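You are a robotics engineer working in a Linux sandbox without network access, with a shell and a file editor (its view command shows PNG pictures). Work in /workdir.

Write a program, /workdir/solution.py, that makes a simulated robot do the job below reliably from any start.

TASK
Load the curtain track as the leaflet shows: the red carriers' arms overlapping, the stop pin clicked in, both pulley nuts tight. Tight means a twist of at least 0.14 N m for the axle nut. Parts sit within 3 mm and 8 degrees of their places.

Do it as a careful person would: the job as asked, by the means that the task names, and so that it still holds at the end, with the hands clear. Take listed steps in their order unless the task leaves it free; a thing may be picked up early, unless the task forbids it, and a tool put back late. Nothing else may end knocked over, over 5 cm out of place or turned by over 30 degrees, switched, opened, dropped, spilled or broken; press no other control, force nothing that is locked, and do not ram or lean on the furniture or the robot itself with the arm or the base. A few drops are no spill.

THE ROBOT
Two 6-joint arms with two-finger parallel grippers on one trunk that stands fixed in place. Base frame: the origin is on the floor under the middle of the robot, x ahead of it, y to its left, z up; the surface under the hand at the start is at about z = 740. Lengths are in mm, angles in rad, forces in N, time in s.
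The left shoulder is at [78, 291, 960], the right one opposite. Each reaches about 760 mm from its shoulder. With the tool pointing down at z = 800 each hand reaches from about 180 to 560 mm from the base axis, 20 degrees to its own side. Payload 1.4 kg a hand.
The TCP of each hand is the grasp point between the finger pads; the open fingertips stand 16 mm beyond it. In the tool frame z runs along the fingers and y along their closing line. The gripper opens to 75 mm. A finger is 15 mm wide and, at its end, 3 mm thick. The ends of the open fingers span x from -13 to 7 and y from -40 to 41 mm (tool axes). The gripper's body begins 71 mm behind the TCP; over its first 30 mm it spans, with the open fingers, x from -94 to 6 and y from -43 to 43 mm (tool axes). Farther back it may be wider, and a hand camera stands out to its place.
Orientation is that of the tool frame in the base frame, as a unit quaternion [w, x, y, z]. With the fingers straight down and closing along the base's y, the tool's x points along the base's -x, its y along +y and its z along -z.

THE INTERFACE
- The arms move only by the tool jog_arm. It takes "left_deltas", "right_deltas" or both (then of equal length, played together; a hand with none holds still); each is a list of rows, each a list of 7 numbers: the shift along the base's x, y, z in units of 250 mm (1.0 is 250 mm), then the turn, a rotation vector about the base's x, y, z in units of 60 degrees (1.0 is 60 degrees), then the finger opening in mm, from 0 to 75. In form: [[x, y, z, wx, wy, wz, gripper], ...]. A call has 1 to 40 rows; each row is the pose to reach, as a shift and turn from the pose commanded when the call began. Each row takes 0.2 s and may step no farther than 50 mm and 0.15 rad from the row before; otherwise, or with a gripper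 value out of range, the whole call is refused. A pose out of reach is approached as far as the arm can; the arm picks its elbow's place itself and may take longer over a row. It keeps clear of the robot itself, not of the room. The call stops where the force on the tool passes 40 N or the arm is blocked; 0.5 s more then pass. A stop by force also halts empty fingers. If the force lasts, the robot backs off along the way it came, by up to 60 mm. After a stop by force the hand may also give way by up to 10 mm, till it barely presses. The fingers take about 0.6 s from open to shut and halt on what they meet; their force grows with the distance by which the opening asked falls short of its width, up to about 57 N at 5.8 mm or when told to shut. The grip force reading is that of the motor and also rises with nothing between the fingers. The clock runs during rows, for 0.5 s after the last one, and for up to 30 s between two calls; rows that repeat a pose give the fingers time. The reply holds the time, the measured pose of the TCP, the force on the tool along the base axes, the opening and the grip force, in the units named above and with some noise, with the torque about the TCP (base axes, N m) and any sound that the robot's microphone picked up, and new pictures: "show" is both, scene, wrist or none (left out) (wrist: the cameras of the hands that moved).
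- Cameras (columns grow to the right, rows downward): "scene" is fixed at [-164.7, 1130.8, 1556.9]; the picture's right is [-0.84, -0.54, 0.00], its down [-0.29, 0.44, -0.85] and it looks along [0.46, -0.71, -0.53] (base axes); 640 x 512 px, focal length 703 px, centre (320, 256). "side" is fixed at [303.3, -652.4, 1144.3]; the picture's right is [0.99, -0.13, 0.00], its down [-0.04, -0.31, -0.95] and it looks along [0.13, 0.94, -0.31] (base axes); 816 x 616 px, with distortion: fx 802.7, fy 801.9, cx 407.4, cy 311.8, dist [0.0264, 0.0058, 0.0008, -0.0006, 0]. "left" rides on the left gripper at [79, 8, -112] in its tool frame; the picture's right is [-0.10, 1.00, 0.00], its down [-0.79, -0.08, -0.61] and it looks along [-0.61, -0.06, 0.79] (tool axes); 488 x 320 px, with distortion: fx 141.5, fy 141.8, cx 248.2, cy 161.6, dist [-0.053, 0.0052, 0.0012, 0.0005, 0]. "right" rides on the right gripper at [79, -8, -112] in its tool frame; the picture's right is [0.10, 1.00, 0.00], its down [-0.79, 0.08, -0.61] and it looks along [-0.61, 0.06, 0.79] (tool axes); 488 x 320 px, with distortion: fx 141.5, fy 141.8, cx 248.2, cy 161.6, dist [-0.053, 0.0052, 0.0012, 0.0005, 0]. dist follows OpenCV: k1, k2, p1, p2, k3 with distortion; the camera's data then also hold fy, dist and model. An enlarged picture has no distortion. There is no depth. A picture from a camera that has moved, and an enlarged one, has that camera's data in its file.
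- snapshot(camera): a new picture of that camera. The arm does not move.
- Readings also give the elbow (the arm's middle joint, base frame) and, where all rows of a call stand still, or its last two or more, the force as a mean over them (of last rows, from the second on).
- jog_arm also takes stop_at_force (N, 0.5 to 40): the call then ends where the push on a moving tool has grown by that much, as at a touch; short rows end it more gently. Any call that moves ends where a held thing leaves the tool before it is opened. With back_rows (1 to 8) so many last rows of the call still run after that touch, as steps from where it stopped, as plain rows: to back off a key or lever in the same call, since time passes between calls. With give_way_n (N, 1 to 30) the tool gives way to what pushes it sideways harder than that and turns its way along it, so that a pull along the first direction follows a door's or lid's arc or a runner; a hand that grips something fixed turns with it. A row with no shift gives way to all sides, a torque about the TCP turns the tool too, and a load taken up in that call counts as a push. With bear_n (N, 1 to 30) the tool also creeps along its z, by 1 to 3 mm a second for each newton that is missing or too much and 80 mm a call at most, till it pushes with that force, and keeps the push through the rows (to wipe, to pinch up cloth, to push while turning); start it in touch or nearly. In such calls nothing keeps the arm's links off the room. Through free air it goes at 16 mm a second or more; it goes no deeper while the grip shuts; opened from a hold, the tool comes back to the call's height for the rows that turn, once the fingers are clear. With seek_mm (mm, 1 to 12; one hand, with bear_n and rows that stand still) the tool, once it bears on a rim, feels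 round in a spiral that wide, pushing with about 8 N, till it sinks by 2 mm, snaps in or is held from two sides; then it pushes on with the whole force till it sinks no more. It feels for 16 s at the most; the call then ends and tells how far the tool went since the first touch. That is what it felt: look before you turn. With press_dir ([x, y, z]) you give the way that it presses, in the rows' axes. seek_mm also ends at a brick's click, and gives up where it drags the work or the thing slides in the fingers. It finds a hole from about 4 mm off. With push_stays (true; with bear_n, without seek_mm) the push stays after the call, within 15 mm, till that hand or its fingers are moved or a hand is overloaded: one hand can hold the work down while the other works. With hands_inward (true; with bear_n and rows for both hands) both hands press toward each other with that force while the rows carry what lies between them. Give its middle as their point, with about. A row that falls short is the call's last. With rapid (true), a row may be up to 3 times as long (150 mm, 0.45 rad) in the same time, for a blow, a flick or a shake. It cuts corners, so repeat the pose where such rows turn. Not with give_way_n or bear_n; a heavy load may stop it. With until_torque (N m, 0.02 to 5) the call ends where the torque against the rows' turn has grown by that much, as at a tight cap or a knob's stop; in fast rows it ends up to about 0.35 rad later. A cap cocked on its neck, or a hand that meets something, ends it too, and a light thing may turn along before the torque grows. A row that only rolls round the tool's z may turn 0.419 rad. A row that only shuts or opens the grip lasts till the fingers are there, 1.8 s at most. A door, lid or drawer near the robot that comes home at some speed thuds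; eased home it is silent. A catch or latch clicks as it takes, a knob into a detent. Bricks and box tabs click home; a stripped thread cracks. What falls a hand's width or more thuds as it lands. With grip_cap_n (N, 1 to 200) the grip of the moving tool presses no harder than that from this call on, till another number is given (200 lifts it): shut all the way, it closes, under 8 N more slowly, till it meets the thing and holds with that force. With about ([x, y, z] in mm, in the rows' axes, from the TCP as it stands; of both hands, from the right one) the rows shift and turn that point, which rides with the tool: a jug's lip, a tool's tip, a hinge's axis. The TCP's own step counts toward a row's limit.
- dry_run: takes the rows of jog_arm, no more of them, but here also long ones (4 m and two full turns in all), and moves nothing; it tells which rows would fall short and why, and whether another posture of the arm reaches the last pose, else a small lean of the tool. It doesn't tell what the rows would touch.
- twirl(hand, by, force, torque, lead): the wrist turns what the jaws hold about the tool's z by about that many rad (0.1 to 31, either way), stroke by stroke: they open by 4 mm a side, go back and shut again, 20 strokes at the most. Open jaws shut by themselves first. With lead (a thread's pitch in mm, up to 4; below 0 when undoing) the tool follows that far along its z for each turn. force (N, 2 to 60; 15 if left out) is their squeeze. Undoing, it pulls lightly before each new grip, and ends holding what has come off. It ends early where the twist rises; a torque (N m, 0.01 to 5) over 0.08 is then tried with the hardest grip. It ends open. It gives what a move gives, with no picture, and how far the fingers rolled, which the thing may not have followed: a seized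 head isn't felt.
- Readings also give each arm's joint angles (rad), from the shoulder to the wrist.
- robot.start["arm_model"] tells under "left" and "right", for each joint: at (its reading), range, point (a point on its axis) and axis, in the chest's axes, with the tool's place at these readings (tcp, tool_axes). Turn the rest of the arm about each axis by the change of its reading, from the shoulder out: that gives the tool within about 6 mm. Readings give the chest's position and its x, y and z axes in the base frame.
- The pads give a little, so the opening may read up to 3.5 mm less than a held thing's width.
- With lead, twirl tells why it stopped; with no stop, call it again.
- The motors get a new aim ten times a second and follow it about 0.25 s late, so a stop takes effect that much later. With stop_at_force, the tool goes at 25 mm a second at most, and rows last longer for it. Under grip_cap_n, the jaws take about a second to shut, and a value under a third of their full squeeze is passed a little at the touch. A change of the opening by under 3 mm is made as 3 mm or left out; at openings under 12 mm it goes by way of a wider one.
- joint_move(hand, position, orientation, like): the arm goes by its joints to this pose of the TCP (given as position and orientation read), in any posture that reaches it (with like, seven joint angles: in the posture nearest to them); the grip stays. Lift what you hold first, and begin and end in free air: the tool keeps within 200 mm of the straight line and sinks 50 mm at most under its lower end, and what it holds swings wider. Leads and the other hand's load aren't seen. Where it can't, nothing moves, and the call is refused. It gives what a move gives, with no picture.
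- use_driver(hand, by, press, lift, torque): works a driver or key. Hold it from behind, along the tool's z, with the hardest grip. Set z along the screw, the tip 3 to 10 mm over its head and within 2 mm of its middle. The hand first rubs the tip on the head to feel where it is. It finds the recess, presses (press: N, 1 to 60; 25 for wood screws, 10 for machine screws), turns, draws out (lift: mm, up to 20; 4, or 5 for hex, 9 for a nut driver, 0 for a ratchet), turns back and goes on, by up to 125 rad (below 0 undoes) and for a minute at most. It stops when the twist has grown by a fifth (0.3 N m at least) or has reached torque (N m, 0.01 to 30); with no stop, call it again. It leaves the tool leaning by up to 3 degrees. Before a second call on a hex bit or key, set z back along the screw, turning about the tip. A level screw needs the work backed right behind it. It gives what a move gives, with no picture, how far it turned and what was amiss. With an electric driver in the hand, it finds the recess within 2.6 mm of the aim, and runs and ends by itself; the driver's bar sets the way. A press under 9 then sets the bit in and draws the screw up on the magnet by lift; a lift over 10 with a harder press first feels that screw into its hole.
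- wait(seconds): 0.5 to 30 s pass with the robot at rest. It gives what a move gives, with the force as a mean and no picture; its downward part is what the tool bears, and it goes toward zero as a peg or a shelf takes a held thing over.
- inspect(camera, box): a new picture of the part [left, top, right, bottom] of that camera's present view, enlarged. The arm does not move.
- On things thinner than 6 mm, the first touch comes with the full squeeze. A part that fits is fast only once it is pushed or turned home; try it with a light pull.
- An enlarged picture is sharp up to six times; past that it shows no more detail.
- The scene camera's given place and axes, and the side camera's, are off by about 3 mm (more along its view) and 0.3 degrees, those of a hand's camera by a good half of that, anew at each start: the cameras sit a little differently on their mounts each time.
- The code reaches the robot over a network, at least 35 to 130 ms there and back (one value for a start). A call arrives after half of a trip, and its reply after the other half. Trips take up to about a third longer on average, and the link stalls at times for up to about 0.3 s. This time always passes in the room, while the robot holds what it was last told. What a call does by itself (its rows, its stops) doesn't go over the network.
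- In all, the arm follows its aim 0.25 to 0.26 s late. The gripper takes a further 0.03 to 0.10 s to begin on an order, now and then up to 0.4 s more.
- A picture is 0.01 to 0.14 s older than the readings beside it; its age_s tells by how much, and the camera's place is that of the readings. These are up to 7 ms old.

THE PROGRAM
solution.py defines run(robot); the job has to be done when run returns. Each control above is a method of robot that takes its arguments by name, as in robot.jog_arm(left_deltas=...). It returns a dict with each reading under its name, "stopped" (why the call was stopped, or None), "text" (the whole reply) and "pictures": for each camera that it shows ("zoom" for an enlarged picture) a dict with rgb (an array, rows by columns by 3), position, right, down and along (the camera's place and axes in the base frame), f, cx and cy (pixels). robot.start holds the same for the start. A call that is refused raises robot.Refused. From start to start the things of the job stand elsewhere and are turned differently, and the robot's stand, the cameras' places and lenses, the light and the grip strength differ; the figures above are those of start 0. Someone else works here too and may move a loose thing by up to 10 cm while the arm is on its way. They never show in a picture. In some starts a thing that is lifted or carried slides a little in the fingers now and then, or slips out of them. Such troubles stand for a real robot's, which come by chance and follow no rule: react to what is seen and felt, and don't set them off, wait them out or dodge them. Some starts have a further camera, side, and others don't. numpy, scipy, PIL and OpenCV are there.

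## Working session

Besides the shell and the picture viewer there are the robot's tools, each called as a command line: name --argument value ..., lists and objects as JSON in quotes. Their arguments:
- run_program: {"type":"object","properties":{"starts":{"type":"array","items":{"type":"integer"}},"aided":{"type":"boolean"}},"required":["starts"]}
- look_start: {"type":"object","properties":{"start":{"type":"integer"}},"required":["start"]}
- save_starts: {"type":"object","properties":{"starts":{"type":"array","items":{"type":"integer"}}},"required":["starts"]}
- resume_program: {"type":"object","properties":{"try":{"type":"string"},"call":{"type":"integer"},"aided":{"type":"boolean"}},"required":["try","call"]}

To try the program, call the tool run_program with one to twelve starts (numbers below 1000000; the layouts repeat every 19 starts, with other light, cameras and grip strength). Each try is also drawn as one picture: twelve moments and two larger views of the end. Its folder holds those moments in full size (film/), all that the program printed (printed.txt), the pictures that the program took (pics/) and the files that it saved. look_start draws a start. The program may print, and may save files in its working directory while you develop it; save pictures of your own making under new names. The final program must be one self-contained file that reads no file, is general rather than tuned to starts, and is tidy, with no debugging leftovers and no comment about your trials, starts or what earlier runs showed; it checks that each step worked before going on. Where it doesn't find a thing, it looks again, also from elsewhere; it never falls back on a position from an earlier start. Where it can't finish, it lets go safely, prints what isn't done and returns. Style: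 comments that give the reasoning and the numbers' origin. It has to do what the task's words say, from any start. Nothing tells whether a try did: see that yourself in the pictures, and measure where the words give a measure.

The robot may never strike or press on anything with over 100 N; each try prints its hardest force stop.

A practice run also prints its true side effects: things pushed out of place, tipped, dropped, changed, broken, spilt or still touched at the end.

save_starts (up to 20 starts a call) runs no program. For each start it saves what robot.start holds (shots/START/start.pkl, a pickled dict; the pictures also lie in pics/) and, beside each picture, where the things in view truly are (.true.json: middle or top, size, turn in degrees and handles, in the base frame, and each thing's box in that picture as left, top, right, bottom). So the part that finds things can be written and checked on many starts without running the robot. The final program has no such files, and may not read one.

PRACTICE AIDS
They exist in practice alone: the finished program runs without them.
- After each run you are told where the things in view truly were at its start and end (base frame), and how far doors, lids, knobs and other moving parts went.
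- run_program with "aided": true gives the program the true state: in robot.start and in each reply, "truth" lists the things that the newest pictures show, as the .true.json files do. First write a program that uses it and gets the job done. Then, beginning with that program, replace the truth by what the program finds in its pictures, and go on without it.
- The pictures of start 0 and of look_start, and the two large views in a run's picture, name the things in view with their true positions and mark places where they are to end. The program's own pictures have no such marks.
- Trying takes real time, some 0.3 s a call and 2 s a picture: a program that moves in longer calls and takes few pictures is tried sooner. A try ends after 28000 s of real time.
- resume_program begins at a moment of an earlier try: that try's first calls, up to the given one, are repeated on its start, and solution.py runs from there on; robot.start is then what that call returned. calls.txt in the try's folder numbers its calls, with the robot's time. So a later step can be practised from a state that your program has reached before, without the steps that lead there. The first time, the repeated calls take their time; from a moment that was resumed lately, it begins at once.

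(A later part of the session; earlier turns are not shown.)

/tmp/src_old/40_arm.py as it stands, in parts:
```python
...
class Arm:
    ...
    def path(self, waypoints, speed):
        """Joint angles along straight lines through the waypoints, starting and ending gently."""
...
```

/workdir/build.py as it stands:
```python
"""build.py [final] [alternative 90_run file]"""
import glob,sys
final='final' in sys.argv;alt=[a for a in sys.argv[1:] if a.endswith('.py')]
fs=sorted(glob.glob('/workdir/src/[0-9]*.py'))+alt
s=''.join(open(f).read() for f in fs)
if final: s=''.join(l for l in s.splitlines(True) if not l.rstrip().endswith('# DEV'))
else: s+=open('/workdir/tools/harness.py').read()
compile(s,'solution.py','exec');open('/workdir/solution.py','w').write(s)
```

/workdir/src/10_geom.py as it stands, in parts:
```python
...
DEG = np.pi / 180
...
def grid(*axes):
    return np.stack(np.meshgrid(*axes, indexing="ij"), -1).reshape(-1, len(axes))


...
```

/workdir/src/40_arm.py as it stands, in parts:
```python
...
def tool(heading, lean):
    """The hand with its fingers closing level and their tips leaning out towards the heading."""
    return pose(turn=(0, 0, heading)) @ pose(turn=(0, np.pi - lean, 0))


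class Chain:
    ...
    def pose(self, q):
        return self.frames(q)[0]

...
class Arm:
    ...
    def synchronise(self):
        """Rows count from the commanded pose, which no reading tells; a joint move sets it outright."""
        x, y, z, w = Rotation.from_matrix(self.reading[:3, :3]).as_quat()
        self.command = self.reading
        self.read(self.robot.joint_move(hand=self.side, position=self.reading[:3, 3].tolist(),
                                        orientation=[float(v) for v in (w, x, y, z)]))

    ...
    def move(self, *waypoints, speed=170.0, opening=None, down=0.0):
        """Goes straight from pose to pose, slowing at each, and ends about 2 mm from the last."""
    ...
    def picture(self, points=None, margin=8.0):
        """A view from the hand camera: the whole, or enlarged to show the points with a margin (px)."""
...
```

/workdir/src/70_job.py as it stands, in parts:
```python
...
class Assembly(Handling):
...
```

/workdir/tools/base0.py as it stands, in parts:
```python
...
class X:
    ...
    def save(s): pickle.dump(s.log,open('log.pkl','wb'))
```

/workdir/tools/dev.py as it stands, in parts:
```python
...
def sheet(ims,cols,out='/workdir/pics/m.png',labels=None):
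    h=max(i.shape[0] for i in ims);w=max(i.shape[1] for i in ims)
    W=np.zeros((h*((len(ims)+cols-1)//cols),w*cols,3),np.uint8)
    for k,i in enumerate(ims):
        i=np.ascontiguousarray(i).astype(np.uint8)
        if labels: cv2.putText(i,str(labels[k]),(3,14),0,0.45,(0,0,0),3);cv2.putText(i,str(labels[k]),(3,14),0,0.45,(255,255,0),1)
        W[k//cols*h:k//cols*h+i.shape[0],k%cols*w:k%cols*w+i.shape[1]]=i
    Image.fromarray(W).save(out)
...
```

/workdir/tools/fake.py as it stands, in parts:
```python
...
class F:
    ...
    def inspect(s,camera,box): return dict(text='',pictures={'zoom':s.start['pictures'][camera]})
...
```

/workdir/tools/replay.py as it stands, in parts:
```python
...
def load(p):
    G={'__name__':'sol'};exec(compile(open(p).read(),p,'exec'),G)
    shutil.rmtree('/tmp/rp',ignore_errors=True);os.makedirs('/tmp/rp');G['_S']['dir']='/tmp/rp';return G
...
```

View /workdir/pics/m.png

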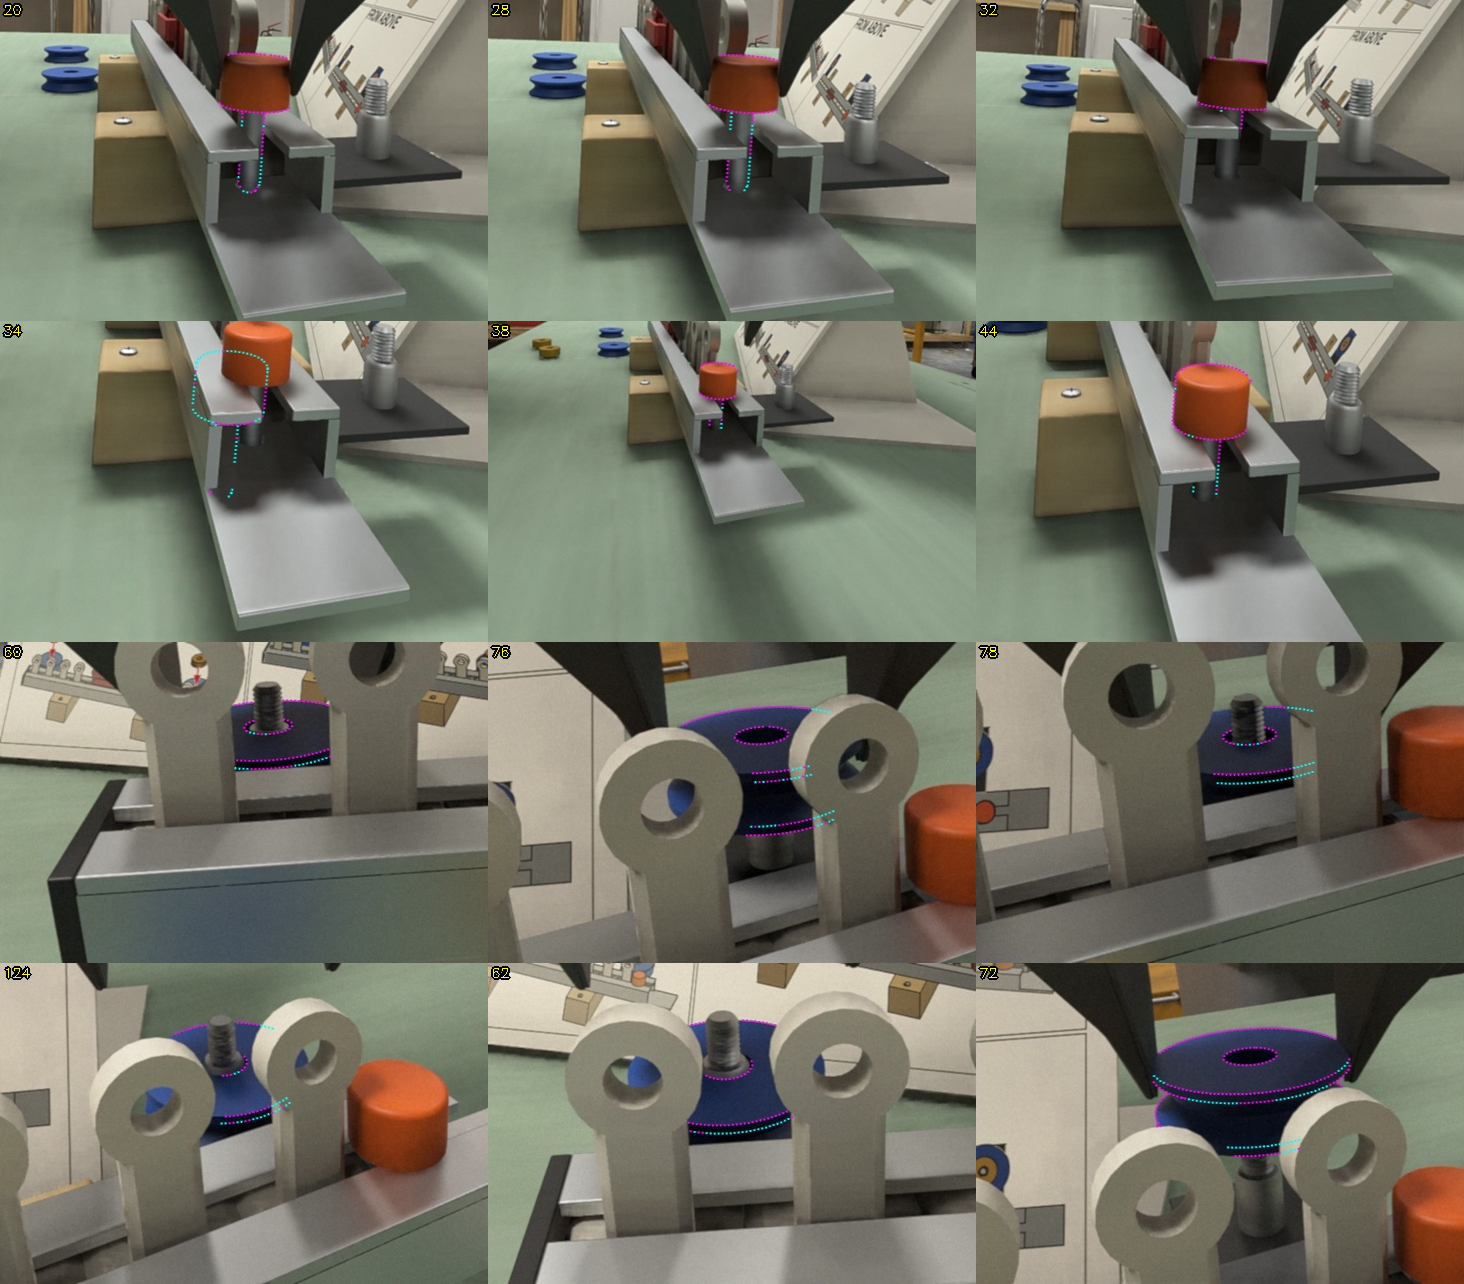

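```bash
cd /workdir && awk '/STEP start nut/{f=1} f' runs/022_start45/dev.txt | grep -v "sight\|  move\|  aim\|  fing\|STROKE \[-\?[0-9.]*\] " | cut -c1-110; sed -n '/^class Solid/,/^def box/p' src/10_geom.py
```

```text
868 897s STEP start nut 
868 897s TAKE left nut [405.0 418.3 740.0] -2.07 5.88 16.00 6.00 
872 904s part [-0.3 0.4 -0.2 -0.1 0.1 -0.7] 0.85 115 #126
876 908s part [0.5 -0.2 -0.2 0.0 0.1 3.0] 0.76 179 #128
881 915s held [0.7 0.1 0.5 -0.8 -0.2 -0.1] 0.76 122 #130
881 915s AT [-178.6 379.0 69.3] [0.6 1.5] 0.72 
886 923s held [0.2 0.1 -0.1 -0.0 0.0 -0.0] 0.79 125 #132
886 923s AT [49.3 329.4 79.5] [0.5 0.2] 39.66 
897 932s held [0.0 -0.0 0.1 0.2 -0.4 -0.0] 0.76 124 #134
897 932s AT [51.4 330.2 66.2] [-0.7 -0.3] 39.92 
900 935s held [-0.0 0.0 0.0 0.0 0.0 -0.0] 0.76 122 #136
900 935s AT [51.9 329.7 66.0] [-0.3 -0.1] 39.91 
903 942s held [0.4 0.2 0.9 0.1 -0.3 -0.1] 0.83 122 #138
903 942s AT [51.8 330.5 62.6] [-0.1 -0.2] -64.12 
904 944s STEP tighten nut 
906 944s part [-0.0 0.1 -0.1 -0.1 -0.0 0.0] 0.82 156 #140
906 944s NUT [52.0 330.1 62.5] 62.50 
930 1001s part [-0.0 0.5 0.1 -0.1 -0.3 0.0] 0.86 161 #142
930 1001s NUT [52.0 330.5 60.7] 60.75 
955 1060s part [-0.2 -0.0 0.1 0.2 0.1 -0.0] 0.88 156 #144
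955 1060s NUT [51.8 330.5 59.0] 59.01 
978 1117s part [-0.1 0.2 0.1 0.0 0.1 -0.0] 0.85 156 #146
978 1117s NUT [51.7 330.6 57.2] 57.25 
996 1163s part [-0.1 0.2 0.1 0.1 -0.1 -0.0] 0.83 156 #148
996 1163s NUT [51.7 330.8 55.9] 55.86 
1014 1190s STROKE [6.0 8.0 7.0 5.0 3.0 3.0 5.0 13.0 15.0 17.0 24.0 31.0 20.0 17.0 7.0 30.0] 24.30 
1015 1191s STEP start nut 
1015 1191s TAKE left nut [429.2 364.3 740.0] 1.09 5.88 16.00 6.00 
1019 1197s part [0.3 0.5 -0.1 -0.0 0.0 -1.2] 0.86 114 #150
1023 1200s part [0.5 -1.2 -0.1 0.0 0.0 -1.7] 0.83 175 #152
1028 1207s held [0.3 0.1 0.0 0.2 -0.2 -0.1] 0.83 123 #154
1028 1207s AT [-155.2 325.6 68.9] [0.2 -0.1] -1.72 
1033 1215s held [0.1 -0.0 -3.5 0.1 -0.8 -0.0] 0.80 129 #156
1033 1215s AT [51.9 40.1 79.0] [-0.4 -0.2] -0.83 
1042 1223s held [0.2 0.2 0.0 0.1 -0.0 -0.0] 0.85 101 #158
1042 1223s AT [51.4 41.0 68.0] [-0.5 -0.4] -0.87 
1045 1225s held [0.2 0.0 -0.1 0.0 -0.0 -0.0] 0.86 94 #160
1045 1225s AT [51.8 39.6 64.6] [-0.1 -0.2] -0.78 
1048 1230s held [0.3 0.0 -0.0 -0.3 -0.2 0.1] 0.86 124 #162
1048 1230s AT [52.0 40.2 62.7] [-0.1 0.0] -64.62 
1049 1232s STEP tighten nut 
1051 1232s part [0.1 0.1 -0.0 0.0 -0.1 -0.0] 0.88 143 #164
1051 1232s NUT [52.1 40.1 62.7] 62.73 
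1073 1277s part [-0.1 0.1 0.0 0.0 0.0 -0.0] 0.88 145 #166
1073 1277s NUT [52.0 40.2 61.6] 61.61 
1095 1322s part [0.0 -0.1 -0.1 0.1 0.1 -0.0] 0.88 128 #168
1095 1322s NUT [52.1 40.2 60.4] 60.36 
1117 1366s part [-0.1 0.2 0.2 0.0 -0.1 -0.0] 0.91 135 #170
1117 1366s NUT [52.0 40.3 59.4] 59.41 
1140 1412s part [-0.5 -0.6 0.1 -0.1 0.3 -0.0] 0.86 104 #172
1140 1412s NUT [51.5 39.8 58.4] 58.41 
1162 1456s part [-0.0 -0.1 -0.1 0.1 -0.1 -0.0] 0.83 66 #174
1162 1456s NUT [51.4 39.8 57.2] 57.19 
1184 1500s part [0.5 0.6 -0.1 -0.0 -0.0 0.0] 0.87 121 #176
1184 1500s NUT [51.9 40.3 56.0] 55.99 
1194 1519s part [-0.0 -0.2 0.1 0.0 0.1 -0.0] 0.81 107 #178
1194 1519s NUT [51.9 40.1 55.6] 55.61 
1206 1538s STROKE [6.0 4.0 10.0 12.0 17.0 20.0 12.0 16.0 17.0 32.0] 24.30 
1209 1540s part [-0.0 0.3 -0.2 0.0 0.2 -0.0] 0.82 75 #180
1209 1540s NUT [51.9 40.3 55.4] 55.40 
1213 1548s STROKE [29.0 28.0] 25.00 
1214 1549s STEP check runners 
1218 1553s part [-0.1 -0.0 0.1 0.0 -0.0 -0.1] 0.76 108 #182
1218 1553s FINAL 344.20 [0.2 -0.1 40.1] 
1221 1556s part [-0.1 0.0 0.1 0.0 -0.0 0.2] 0.76 107 #184
1221 1556s FINAL 313.40 [-0.2 -0.0 40.1] 
1224 1558s part [-0.0 -0.0 -0.0 0.0 -0.0 0.1] 0.75 107 #186
1224 1558s FINAL 282.60 [0.1 -0.6 40.0] 
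1227 1561s part [0.1 0.0 -0.0 -0.0 0.0 0.1] 0.76 109 #188
1227 1561s FINAL 251.80 [1.4 -0.3 40.1] 
1230 1564s part [0.0 -0.0 -0.0 -0.0 0.0 0.0] 0.80 132 #190
1230 1564s FINAL 214.00 [0.3 -0.1 39.9] 
1233 1566s part [0.0 -0.1 0.0 -0.0 0.0 0.1] 0.81 225 #192
1233 1566s FINAL 169.20 [0.8 -0.2 40.2] 
1236 1568s part [0.0 1.1 -0.0 0.0 -0.0 0.0] 0.76 106 #194
1236 1568s FINAL 131.40 [1.1 0.3 40.1] 
1239 1571s part [-0.0 1.6 -0.0 0.0 -0.0 0.4] 0.76 107 #196
1239 1571s FINAL 100.60 [0.6 1.2 40.1] 
1242 1574s part [0.1 2.0 -0.0 0.0 -0.0 -0.3] 0.79 105 #198
1242 1574s FINAL 69.80 [0.5 2.0 40.0] 
1245 1576s part [0.1 -0.0 0.0 0.0 -0.0 -0.1] 0.83 104 #200
1250 1582s held [0.4 1.2 0.5 1.4 0.8 -0.3] 0.68 95 #202
1250 1582s AT [1.0 71.0 40.4] [0.9 -1.5] -0.58 
1253 1584s held [0.1 0.3 -0.0 0.5 0.2 -0.3] 0.74 95 #204
1253 1584s AT [1.0 70.0 40.3] [1.1 -1.2] -0.12 
1258 1589s part [0.8 -0.1 0.1 0.0 0.0 0.0] 0.77 105 #206
1258 1589s FINAL 69.80 [0.8 0.1 40.1] 
1261 1592s part [-0.4 1.5 -0.0 0.0 -0.0 0.1] 0.81 105 #208
1261 1592s FINAL 39.00 [0.2 0.8 40.1] 
1262 1596s END real 1324 cpu 104 
class Solid:
    """A convex body stretched over a stack of outlines with equally many corners."""

    def __init__(self, outlines, paint, curved=False, crisp=True):
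        rings = np.array(outlines, float)
        ahead = np.roll(rings, -1, axis=1)
        count = rings.shape[1]
        self.rings, self.paint, self.crisp = rings, paint, crisp
        self.centre, self.low, self.high = rings.mean((0, 1)), rings.min((0, 1)), rings.max((0, 1))
        self.radius = np.linalg.norm(rings - self.centre, axis=2).max()
        sides = unit(np.cross(ahead[1:] - rings[:-1], rings[1:] - ahead[:-1]))
        sides *= np.sign(((rings[:-1] - self.centre) * sides).sum(2, keepdims=True))
        caps = unit(np.cross(rings[[0, -1]], ahead[[0, -1]]).sum(1))
        caps *= np.sign(((rings[[0, -1], 0] - self.centre) * caps).sum(1, keepdims=True))
        self.normals = np.r_[sides.reshape(-1, 3), caps]
        self.offsets = (rings.reshape(-1, 3) @ self.normals.T).max(0)
        # An edge is its two ends and the normals of the two faces that meet in it.
        faces = np.r_[np.tile(caps[0], (1, count, 1)), sides, np.tile(caps[1], (1, count, 1))]
        around = np.stack([rings, ahead, faces[:-1], faces[1:]], 2).reshape(-1, 4, 3)
        along = np.stack([rings[:-1], rings[1:], sides, np.roll(sides, 1, axis=1)], 2).reshape(-1, 4, 3)
        self.edges = np.r_[around, along]
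        self.smooth = np.r_[np.zeros(len(around), bool), np.full(len(along), curved)]

    def hit(self, eye, rays):
        """Which unit rays from the eye meet the solid, how far away, and the normal there."""
        to_centre = self.centre - eye
        near = np.flatnonzero(to_centre @ to_centre - np.maximum(rays @ to_centre, 0) ** 2 < self.radius ** 2)
        if not len(near):
            return near, np.zeros(0), np.zeros((0, 3))
        slope = rays[near] @ self.normals.T + 1e-12
        reach = (self.offsets - self.normals @ eye) / slope
        entries = np.where(slope < 0, reach, -np.inf)
        enter, leave = entries.max(1), np.where(slope > 0, reach, np.inf).min(1)
        met = (enter < leave) & (enter > 0)
        return near[met], enter[met], self.normals[entries[met].argmax(1)]


class Shape:
    def __init__(self, solids, holes=()):
        """holes: (outline, normal) of each bore's mouth; it shows as an edge but hides nothing."""
        self.solids = solids
        self.low, self.high = np.min([s.low for s in solids], 0), np.max([s.high for s in solids], 0)
        self.corners = grid(*zip(self.low, self.high))
        edges = [s.edges for s in solids if s.crisp]
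        smooth = [s.smooth for s in solids if s.crisp]
        self.first_hole = sum(map(len, edges))
        for rim, normal in holes:
            normals = np.tile(np.array(normal, float), (len(rim), 1))
            edges.append(np.stack([rim, np.roll(rim, -1, axis=0), normals, normals], 1))
            smooth.append(np.zeros(len(rim), bool))
        edges, smooth = np.concatenate(edges), np.concatenate(smooth)
        # Long edges are cut up, so that each piece is nearly straight even in a distorted picture.
        pieces = np.maximum(1, np.ceil(np.linalg.norm(edges[:, 1] - edges[:, 0], axis=1) / 12)).astype(int)
        self.edge_of = np.repeat(np.arange(len(edges)), pieces)
        self.span = 1.0 / pieces[self.edge_of]
        self.begin = np.concatenate([np.arange(n) / n for n in pieces])
        self.edges, self.smooth = edges, smooth

    def on_edges(self, edge, share):
        ends = self.edges[edge]
        return ends[:, 0] + share[:, None] * (ends[:, 1] - ends[:, 0])

    @cached_property
    def skeleton(self):
        """Points all along the edges. Where two convex solids meet, an edge of one enters the other."""
        points = np.concatenate([np.linspace(a, b, int(np.linalg.norm(b - a) / 3) + 2)
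                                 for solid in self.solids for a, b in solid.edges[:, :2]])
        return points[np.unique(np.round(points / 1.5), axis=0, return_index=True)[1]]

    def distance(self, points, enough):
        """How near the points come, at the least (negative inside); `enough` if they stay farther."""
        points = points[((points > self.low - enough) & (points < self.high + enough)).all(1)]
        for solid in self.solids if len(points) else ():
            near = points[((points > solid.low - enough) & (points < solid.high + enough)).all(1)]
            if len(near):
                enough = min(enough, (near @ solid.normals.T - solid.offsets).max(1).min())
        return enough


def rectangle(x0, x1, y0, y1, z):
    return [(x0, y0, z), (x1, y0, z), (x1, y1, z), (x0, y1, z)]


def box(xs, ys, zs, paint, crisp=True):
```

```bash
cd /workdir && ls runs | tr '\n' ' '; ls tools; du -sh runs; for r in runs/00[1-4]*; do echo $r $(ls $r/pics | wc -l); done; cat lay.py | head -30; python - <<'E'
import json,glob
for f in sorted(glob.glob('/workdir/shots/7/pics/*scene.true*')):
    print([t for t in json.load(open(f))['things'] if 'leaf' in t['name']])
E
```

```text
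002_start5 003_start15 003_start18 003_start2 003_start6 004_start6 005_start13 005_start3 005_start6 006_start6 007_start6 008_start6 009_start6 010_start19 010_start20 010_start21 010_start22 010_start23 010_start24 010_start26 010_start27 010_start28 010_start29 010_start30 010_start36 011_start6 012_start6 013_start6 014_start6 015_start6 016_start6 017_start6 018_start2 018_start3 018_start5 019_start45 019_start46 019_start47 020_start45 020_start46 020_start47 021_start45 022_start45 base0.py
dev.py
ed.py
fake.py
fitfinger.py
fits.py
harness.py
kin.py
mont.py
replay.py
shapes.py
tracks.pkl
tri.py
1.6G	runs
runs/002_start5 28
runs/003_start15 48
runs/003_start18 48
runs/003_start2 48
runs/003_start6 48
runs/004_start6 72
import pickle,json,glob,sys
for s in range(19):
    d=pickle.load(open(f'shots/{s}/start.pkl','rb'))
    T={}
    for f in glob.glob(f'shots/{s}/pics/*.true.json'):
        for t in json.load(open(f))['things']:
            T[(t['name'],tuple(t.get('centre',t.get('top',[]))))]=t
    print('==',s,list(d['pictures']),d['pictures']['scene']['position'],d['pictures']['scene']['f'],d['pictures']['scene']['rgb'].shape,d['pictures'].get('side',{}).get('position'),d['pictures'].get('side',{}).get('f'),d['pictures']['left']['f'],d['pictures']['left']['rgb'].shape,d['left_position'],d['right_position'],d['chest position'])
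    from collections import defaultdict
    g=defaultdict(list)
    for (n,c),t in sorted(T.items()): g[n].append(f"({c[0]:.0f},{c[1]:.0f},{t['yaw']:.0f})");g[n+'_size']=t['size']+t['foot_top_z']
    for n in g:
        if not n.endswith('_size'): print('  ',n,g[n+'_size'],' '.join(g[n]))
[]
```

```bash
cd /workdir && cat > /tmp/r.py <<'E'


def run(robot):
    job = Assembly(robot)
    arm = job.left
    arm.synchronise()
    T = pose((655, 215, 865)) @ tool(-15 * DEG, 62 * DEG)
    arm.move(pose((500, 240, 950)) @ tool(-10 * DEG, 45 * DEG), T)
    cv2.imwrite("whole.png", arm.picture().rgb[..., ::-1].astype(np.uint8))
    for i, (u, v) in enumerate(grid((164, 204, 244, 284, 324), (110, 135, 160, 185, 210, 235))):
        robot.inspect(camera="left", box=[int(u - 41), int(v - 27), int(u + 41), int(v + 27)])
E
python build.py /tmp/r.py
```

```text
(no output)
```

run_program --starts '[45]'

```text
start 45: the program ran to its end; ended at 9 s after 33 calls; force stops 0; side effects: none; picture: runs/023_start45/film.png
truly, at the start (base frame, mm): curtain glider middle [414.0, 141.0, 767.0], turned -109.0 degrees; curtain glider middle [367.0, 59.0, 767.0], turned -86.0 degrees; curtain glider middle [528.0, 19.0, 767.0], turned -118.0 degrees; curtain glider middle [466.0, -156.0, 767.0], turned -72.0 degrees; master carrier middle [533.0, 238.0, 767.0], turned -122.0 degrees; master carrier middle [430.0, 247.0, 767.0], turned 92.0 degrees; curtain glider middle [508.0, 158.0, 767.0], turned -67.0 degrees; curtain glider middle [419.0, 74.0, 767.0], turned -91.0 degrees; curtain glider middle [491.0, 74.0, 767.0], turned -66.0 degrees; curtain glider middle [564.0, -60.0, 767.0], turned -60.0 degrees; cord pulley middle [510.0, 388.0, 747.0],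 turned -82.0 degrees; cord pulley middle [497.0, 530.0, 747.0], turned -73.0 degrees; stop pin middle [602.0, -130.0, 763.0], turned -90.0 degrees; axle nut middle [424.0, 370.0, 747.0], turned -152.0 degrees; axle nut middle [400.0, 424.0, 747.0], turned 171.0 degrees
truly, at the end (base frame, mm): curtain glider middle [414.0, 141.0, 767.0], turned -109.0 degrees; curtain glider middle [367.0, 59.0, 767.0], turned -86.0 degrees; curtain glider middle [528.0, 19.0, 767.0], turned -118.0 degrees; curtain glider middle [466.0, -156.0, 767.0], turned -72.0 degrees; master carrier middle [533.0, 238.0, 767.0], turned -122.0 degrees; master carrier middle [430.0, 247.0, 767.0], turned 92.0 degrees; curtain glider middle [508.0, 158.0, 767.0], turned -67.0 degrees; curtain glider middle [419.0, 74.0, 767.0], turned -91.0 degrees; curtain glider middle [491.0, 74.0, 767.0], turned -66.0 degrees; curtain glider middle [564.0, -60.0, 767.0], turned -60.0 degrees; cord pulley middle [510.0, 388.0, 747.0], turned -82.0 degrees; cord pulley middle [497.0, 530.0, 747.0], turned -73.0 degrees; stop pin middle [602.0, -130.0, 763.0], turned -90.0 degrees; axle nut middle [424.0, 370.0, 747.0], turned -152.0 degrees; axle nut middle [400.0, 424.0, 747.0], turned 171.0 degrees; curtain track leaflet middle [787.0, 295.0, 873.0], turned -108.0 degrees
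```

```bash
cd /workdir && ls runs/023_start45/pics | head -5; python - <<'E'
import sys;sys.path.insert(0,'tools')
from dev import *
fs=sorted(glob.glob('runs/023_start45/pics/*zoom*.png'))
ims=[cv2.resize(np.array(Image.open('runs/023_start45/whole.png'))[::-1,::-1],(244,160))]+[cv2.resize(np.array(Image.open(f))[::-1,::-1,:3],(244,160)) for f in fs]
sheet(ims,7,labels=['w']+[f.split('/')[-1][:3] for f in fs])
E
```

```text
000_left.json
000_left.png
000_right.json
000_right.png
000_scene.json
```

View /workdir/pics/m.png

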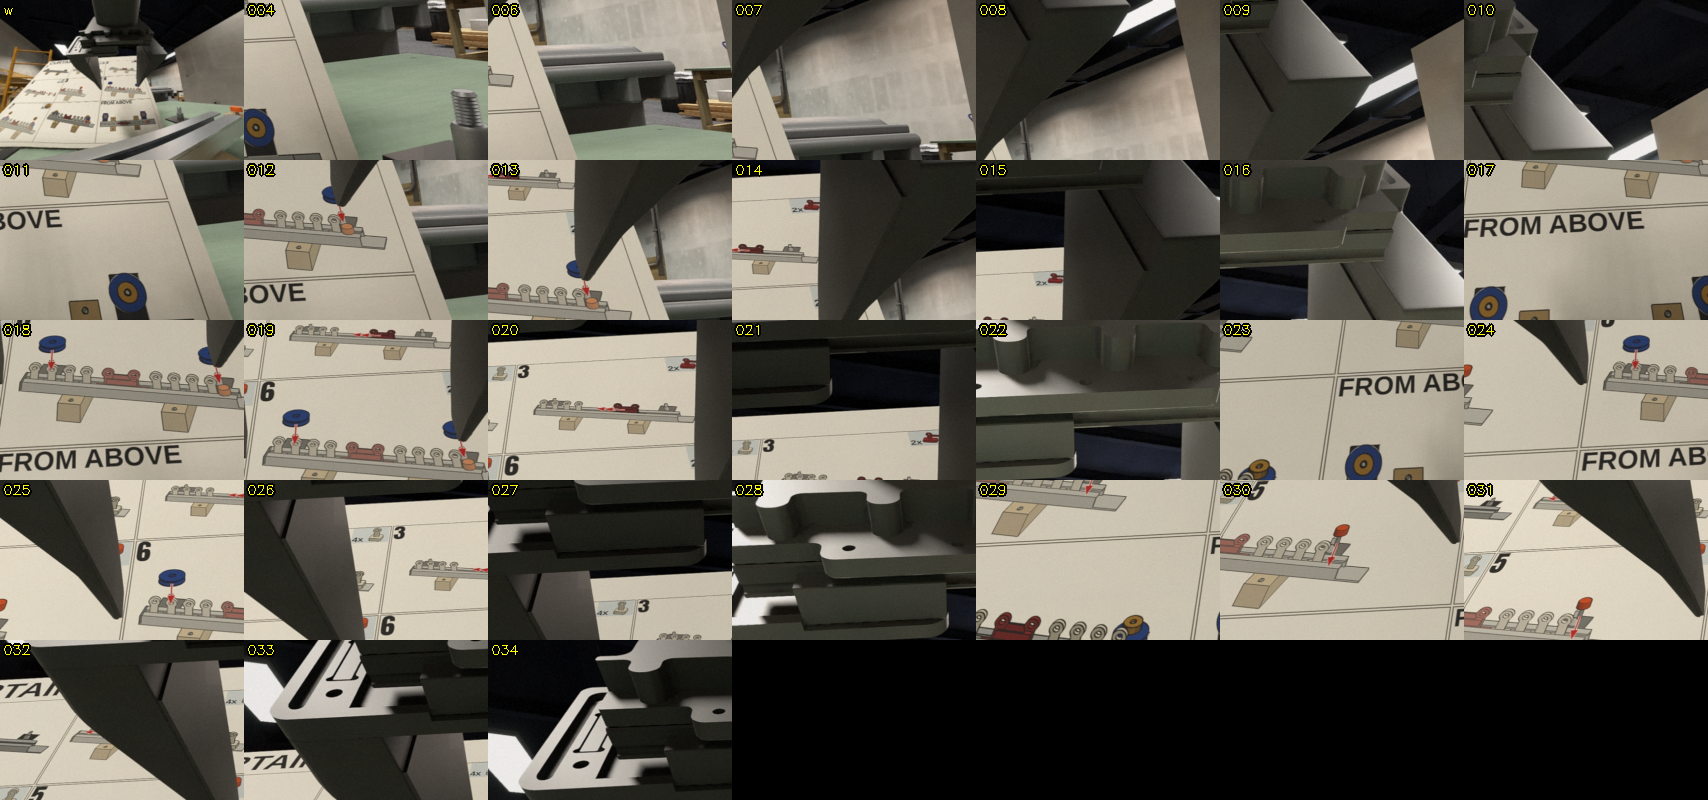

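```bash
cd /workdir && sed -i 's/grid((164, 204, 244, 284, 324), (110, 135, 160, 185, 210, 235))/grid((212, 236, 260), (78,))/' /tmp/r.py && cat >> /tmp/r.py <<'E'
    robot.inspect(camera="left", box=[176, 38, 296, 118])
E
python build.py /tmp/r.py
```

```text
(no output)
```

resume_program --try "023_start45" --call 0

```text
refused: call: 1 to 33 in that try
```

```bash
cd /workdir && python - <<'E'
import sys;sys.path.insert(0,'tools')
from dev import *
fs=sorted(glob.glob('runs/024_start45/pics/*zoom*.png'));print(fs)
ims=[cv2.resize(np.array(Image.open(f))[::-1,::-1,:3],None,fx=1.7,fy=1.7,interpolation=cv2.INTER_CUBIC) for f in fs]
sheet(ims,2,labels=[f.split('/')[-1][:3] for f in fs])
E
```

```text
[]Traceback (most recent call last):
  File "<stdin>", line 5, in <module>
  File "/workdir/tools/dev.py", line 16, in sheet
    h=max(i.shape[0] for i in ims);w=max(i.shape[1] for i in ims)
ValueError: max() iterable argument is empty
```

View /workdir/pics/m.png

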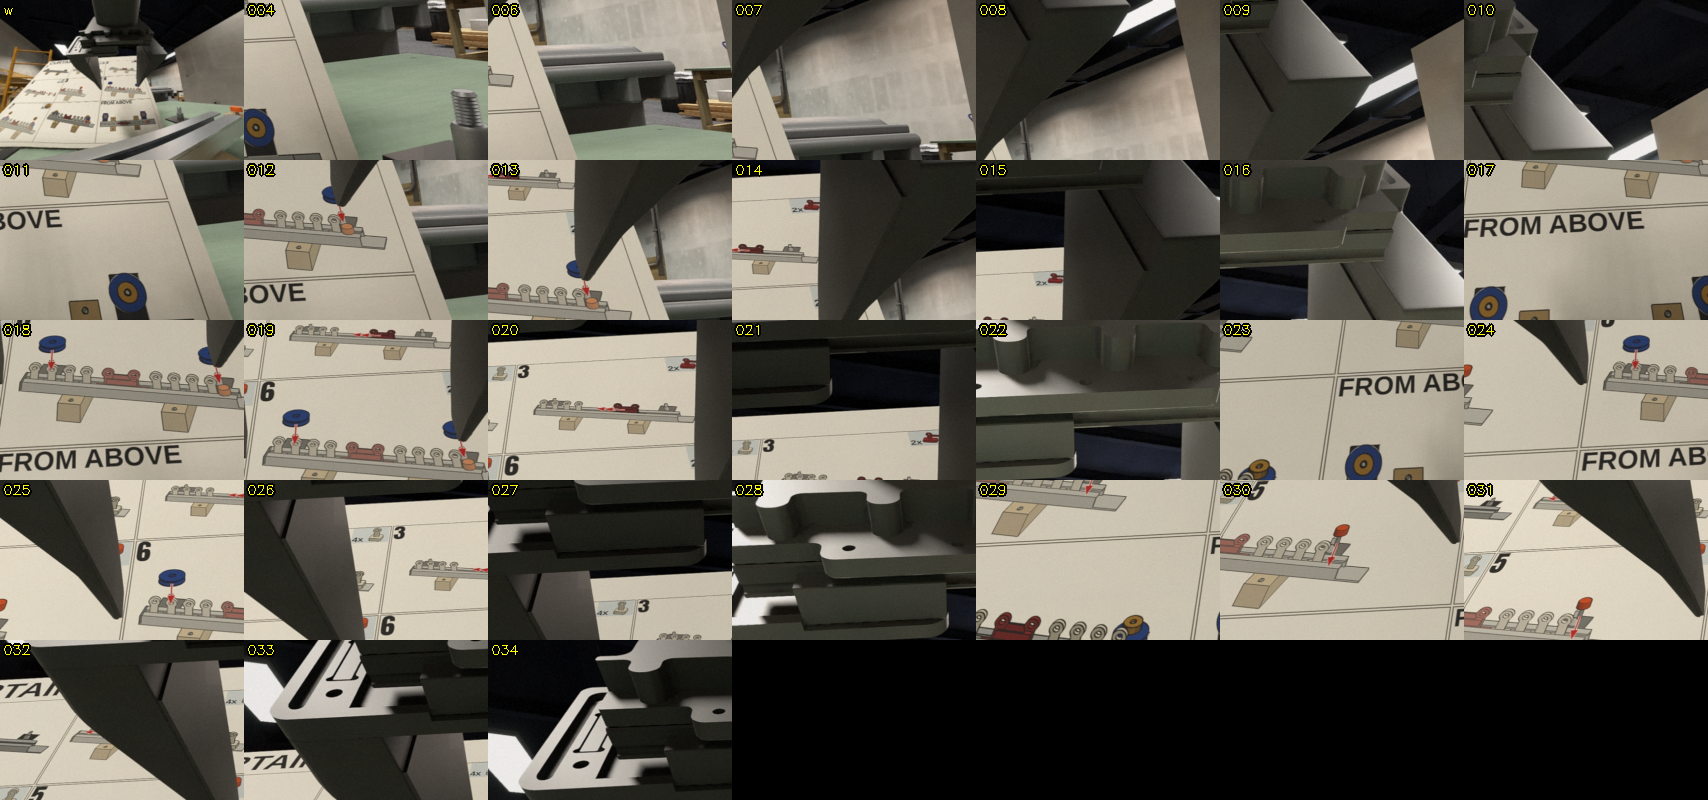

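run_program --starts '[45]'

```text
start 45: the program ran to its end; ended at 6 s after 7 calls; force stops 0; side effects: none; picture: runs/024_start45/film.png
truly, at the start (base frame, mm): curtain glider middle [414.0, 141.0, 767.0], turned -109.0 degrees; curtain glider middle [367.0, 59.0, 767.0], turned -86.0 degrees; curtain glider middle [528.0, 19.0, 767.0], turned -118.0 degrees; curtain glider middle [466.0, -156.0, 767.0], turned -72.0 degrees; master carrier middle [533.0, 238.0, 767.0], turned -122.0 degrees; master carrier middle [430.0, 247.0, 767.0], turned 92.0 degrees; curtain glider middle [508.0, 158.0, 767.0], turned -67.0 degrees; curtain glider middle [419.0, 74.0, 767.0], turned -91.0 degrees; curtain glider middle [491.0, 74.0, 767.0], turned -66.0 degrees; curtain glider middle [564.0, -60.0, 767.0], turned -60.0 degrees; cord pulley middle [510.0, 388.0, 747.0], turned -82.0 degrees; cord pulley middle [497.0, 530.0, 747.0], turned -73.0 degrees; stop pin middle [602.0, -130.0, 763.0], turned -90.0 degrees; axle nut middle [424.0, 370.0, 747.0], turned -152.0 degrees; axle nut middle [400.0, 424.0, 747.0], turned 171.0 degrees
truly, at the end (base frame, mm): curtain glider middle [414.0, 141.0, 767.0], turned -109.0 degrees; curtain glider middle [367.0, 59.0, 767.0], turned -86.0 degrees; curtain glider middle [528.0, 19.0, 767.0], turned -118.0 degrees; curtain glider middle [466.0, -156.0, 767.0], turned -72.0 degrees; master carrier middle [533.0, 238.0, 767.0], turned -122.0 degrees; master carrier middle [430.0, 247.0, 767.0], turned 92.0 degrees; curtain glider middle [508.0, 158.0, 767.0], turned -67.0 degrees; curtain glider middle [419.0, 74.0, 767.0], turned -91.0 degrees; curtain glider middle [491.0, 74.0, 767.0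], turned -66.0 degrees; curtain glider middle [564.0, -60.0, 767.0], turned -60.0 degrees; cord pulley middle [510.0, 388.0, 747.0], turned -82.0 degrees; cord pulley middle [497.0, 530.0, 747.0], turned -73.0 degrees; stop pin middle [602.0, -130.0, 763.0], turned -90.0 degrees; axle nut middle [424.0, 370.0, 747.0], turned -152.0 degrees; axle nut middle [400.0, 424.0, 747.0], turned 171.0 degrees; curtain track leaflet middle [787.0, 295.0, 873.0], turned -108.0 degrees
```

```bash
cd /workdir && python - <<'E'
import sys;sys.path.insert(0,'tools')
from dev import *
fs=sorted(glob.glob('runs/024_start45/pics/*zoom*.png'));print(fs)
ims=[cv2.resize(np.array(Image.open(f))[::-1,::-1,:3],None,fx=1.6,fy=1.6,interpolation=cv2.INTER_CUBIC)[80:420] for f in fs]
sheet(ims,2,labels=[f.split('/')[-1][:3] for f in fs])
E
```

```text
['runs/024_start45/pics/004_zoom.png', 'runs/024_start45/pics/006_zoom.png', 'runs/024_start45/pics/007_zoom.png', 'runs/024_start45/pics/008_zoom.png']
```

View /workdir/pics/m.png

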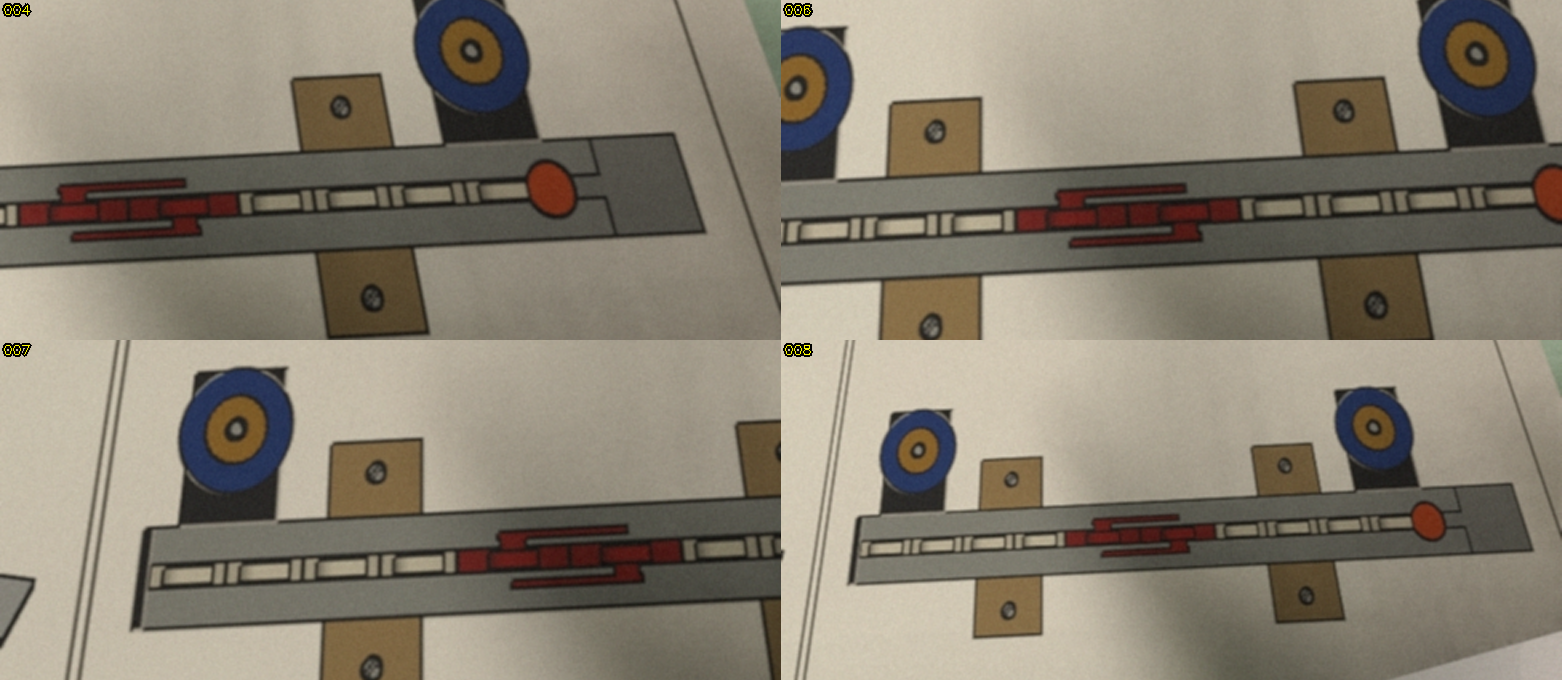

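```bash
cd /workdir && python - <<'E'
import sys;sys.path.insert(0,'tools')
from dev import *
im=cv2.resize(np.array(Image.open('runs/024_start45/pics/008_zoom.png'))[::-1,::-1,:3],None,fx=1.6,fy=1.6,interpolation=cv2.INTER_CUBIC)[80:420]
src=np.float32([(857,517),(849,584),(1456,489),(1472,553)])-(781,340)
dst=np.float32([(0,-16.8),(0,16.8),(364,-16.8),(364,16.8)])*4+(40,120)
H=cv2.getPerspectiveTransform(np.float32(src),np.float32(dst))
w=cv2.warpPerspective(im,H,(1680,240),flags=cv2.INTER_CUBIC)
from scipy.signal import find_peaks
for name,rows in (('mid',slice(112,128)),('lipA',slice(64,90)),('lipB',slice(152,178))):
    p=w[rows,:,0].mean(0);k,_=find_peaks(-p,prominence=10)
    print(name,np.round(364-(k-40)/4,1))
Image.fromarray(w).save('pics/m.png')
E
```

```text
mid [363.2 354.8 335.5 330.5 325.  305.5 300.5 295.  275.5 270.5 264.8 245.2 239.8 227.2 207.8 195.8 183.  163.  151.2 145.  125.2 120.  114.   94.   88.8  83.   62.8  57.5  51.5  31.2  12.  -35. ]
lipA [363.  172.8  16.5   0.8 -34.5]
lipB [363.2 168.   24.5   0.  -35.5]
```

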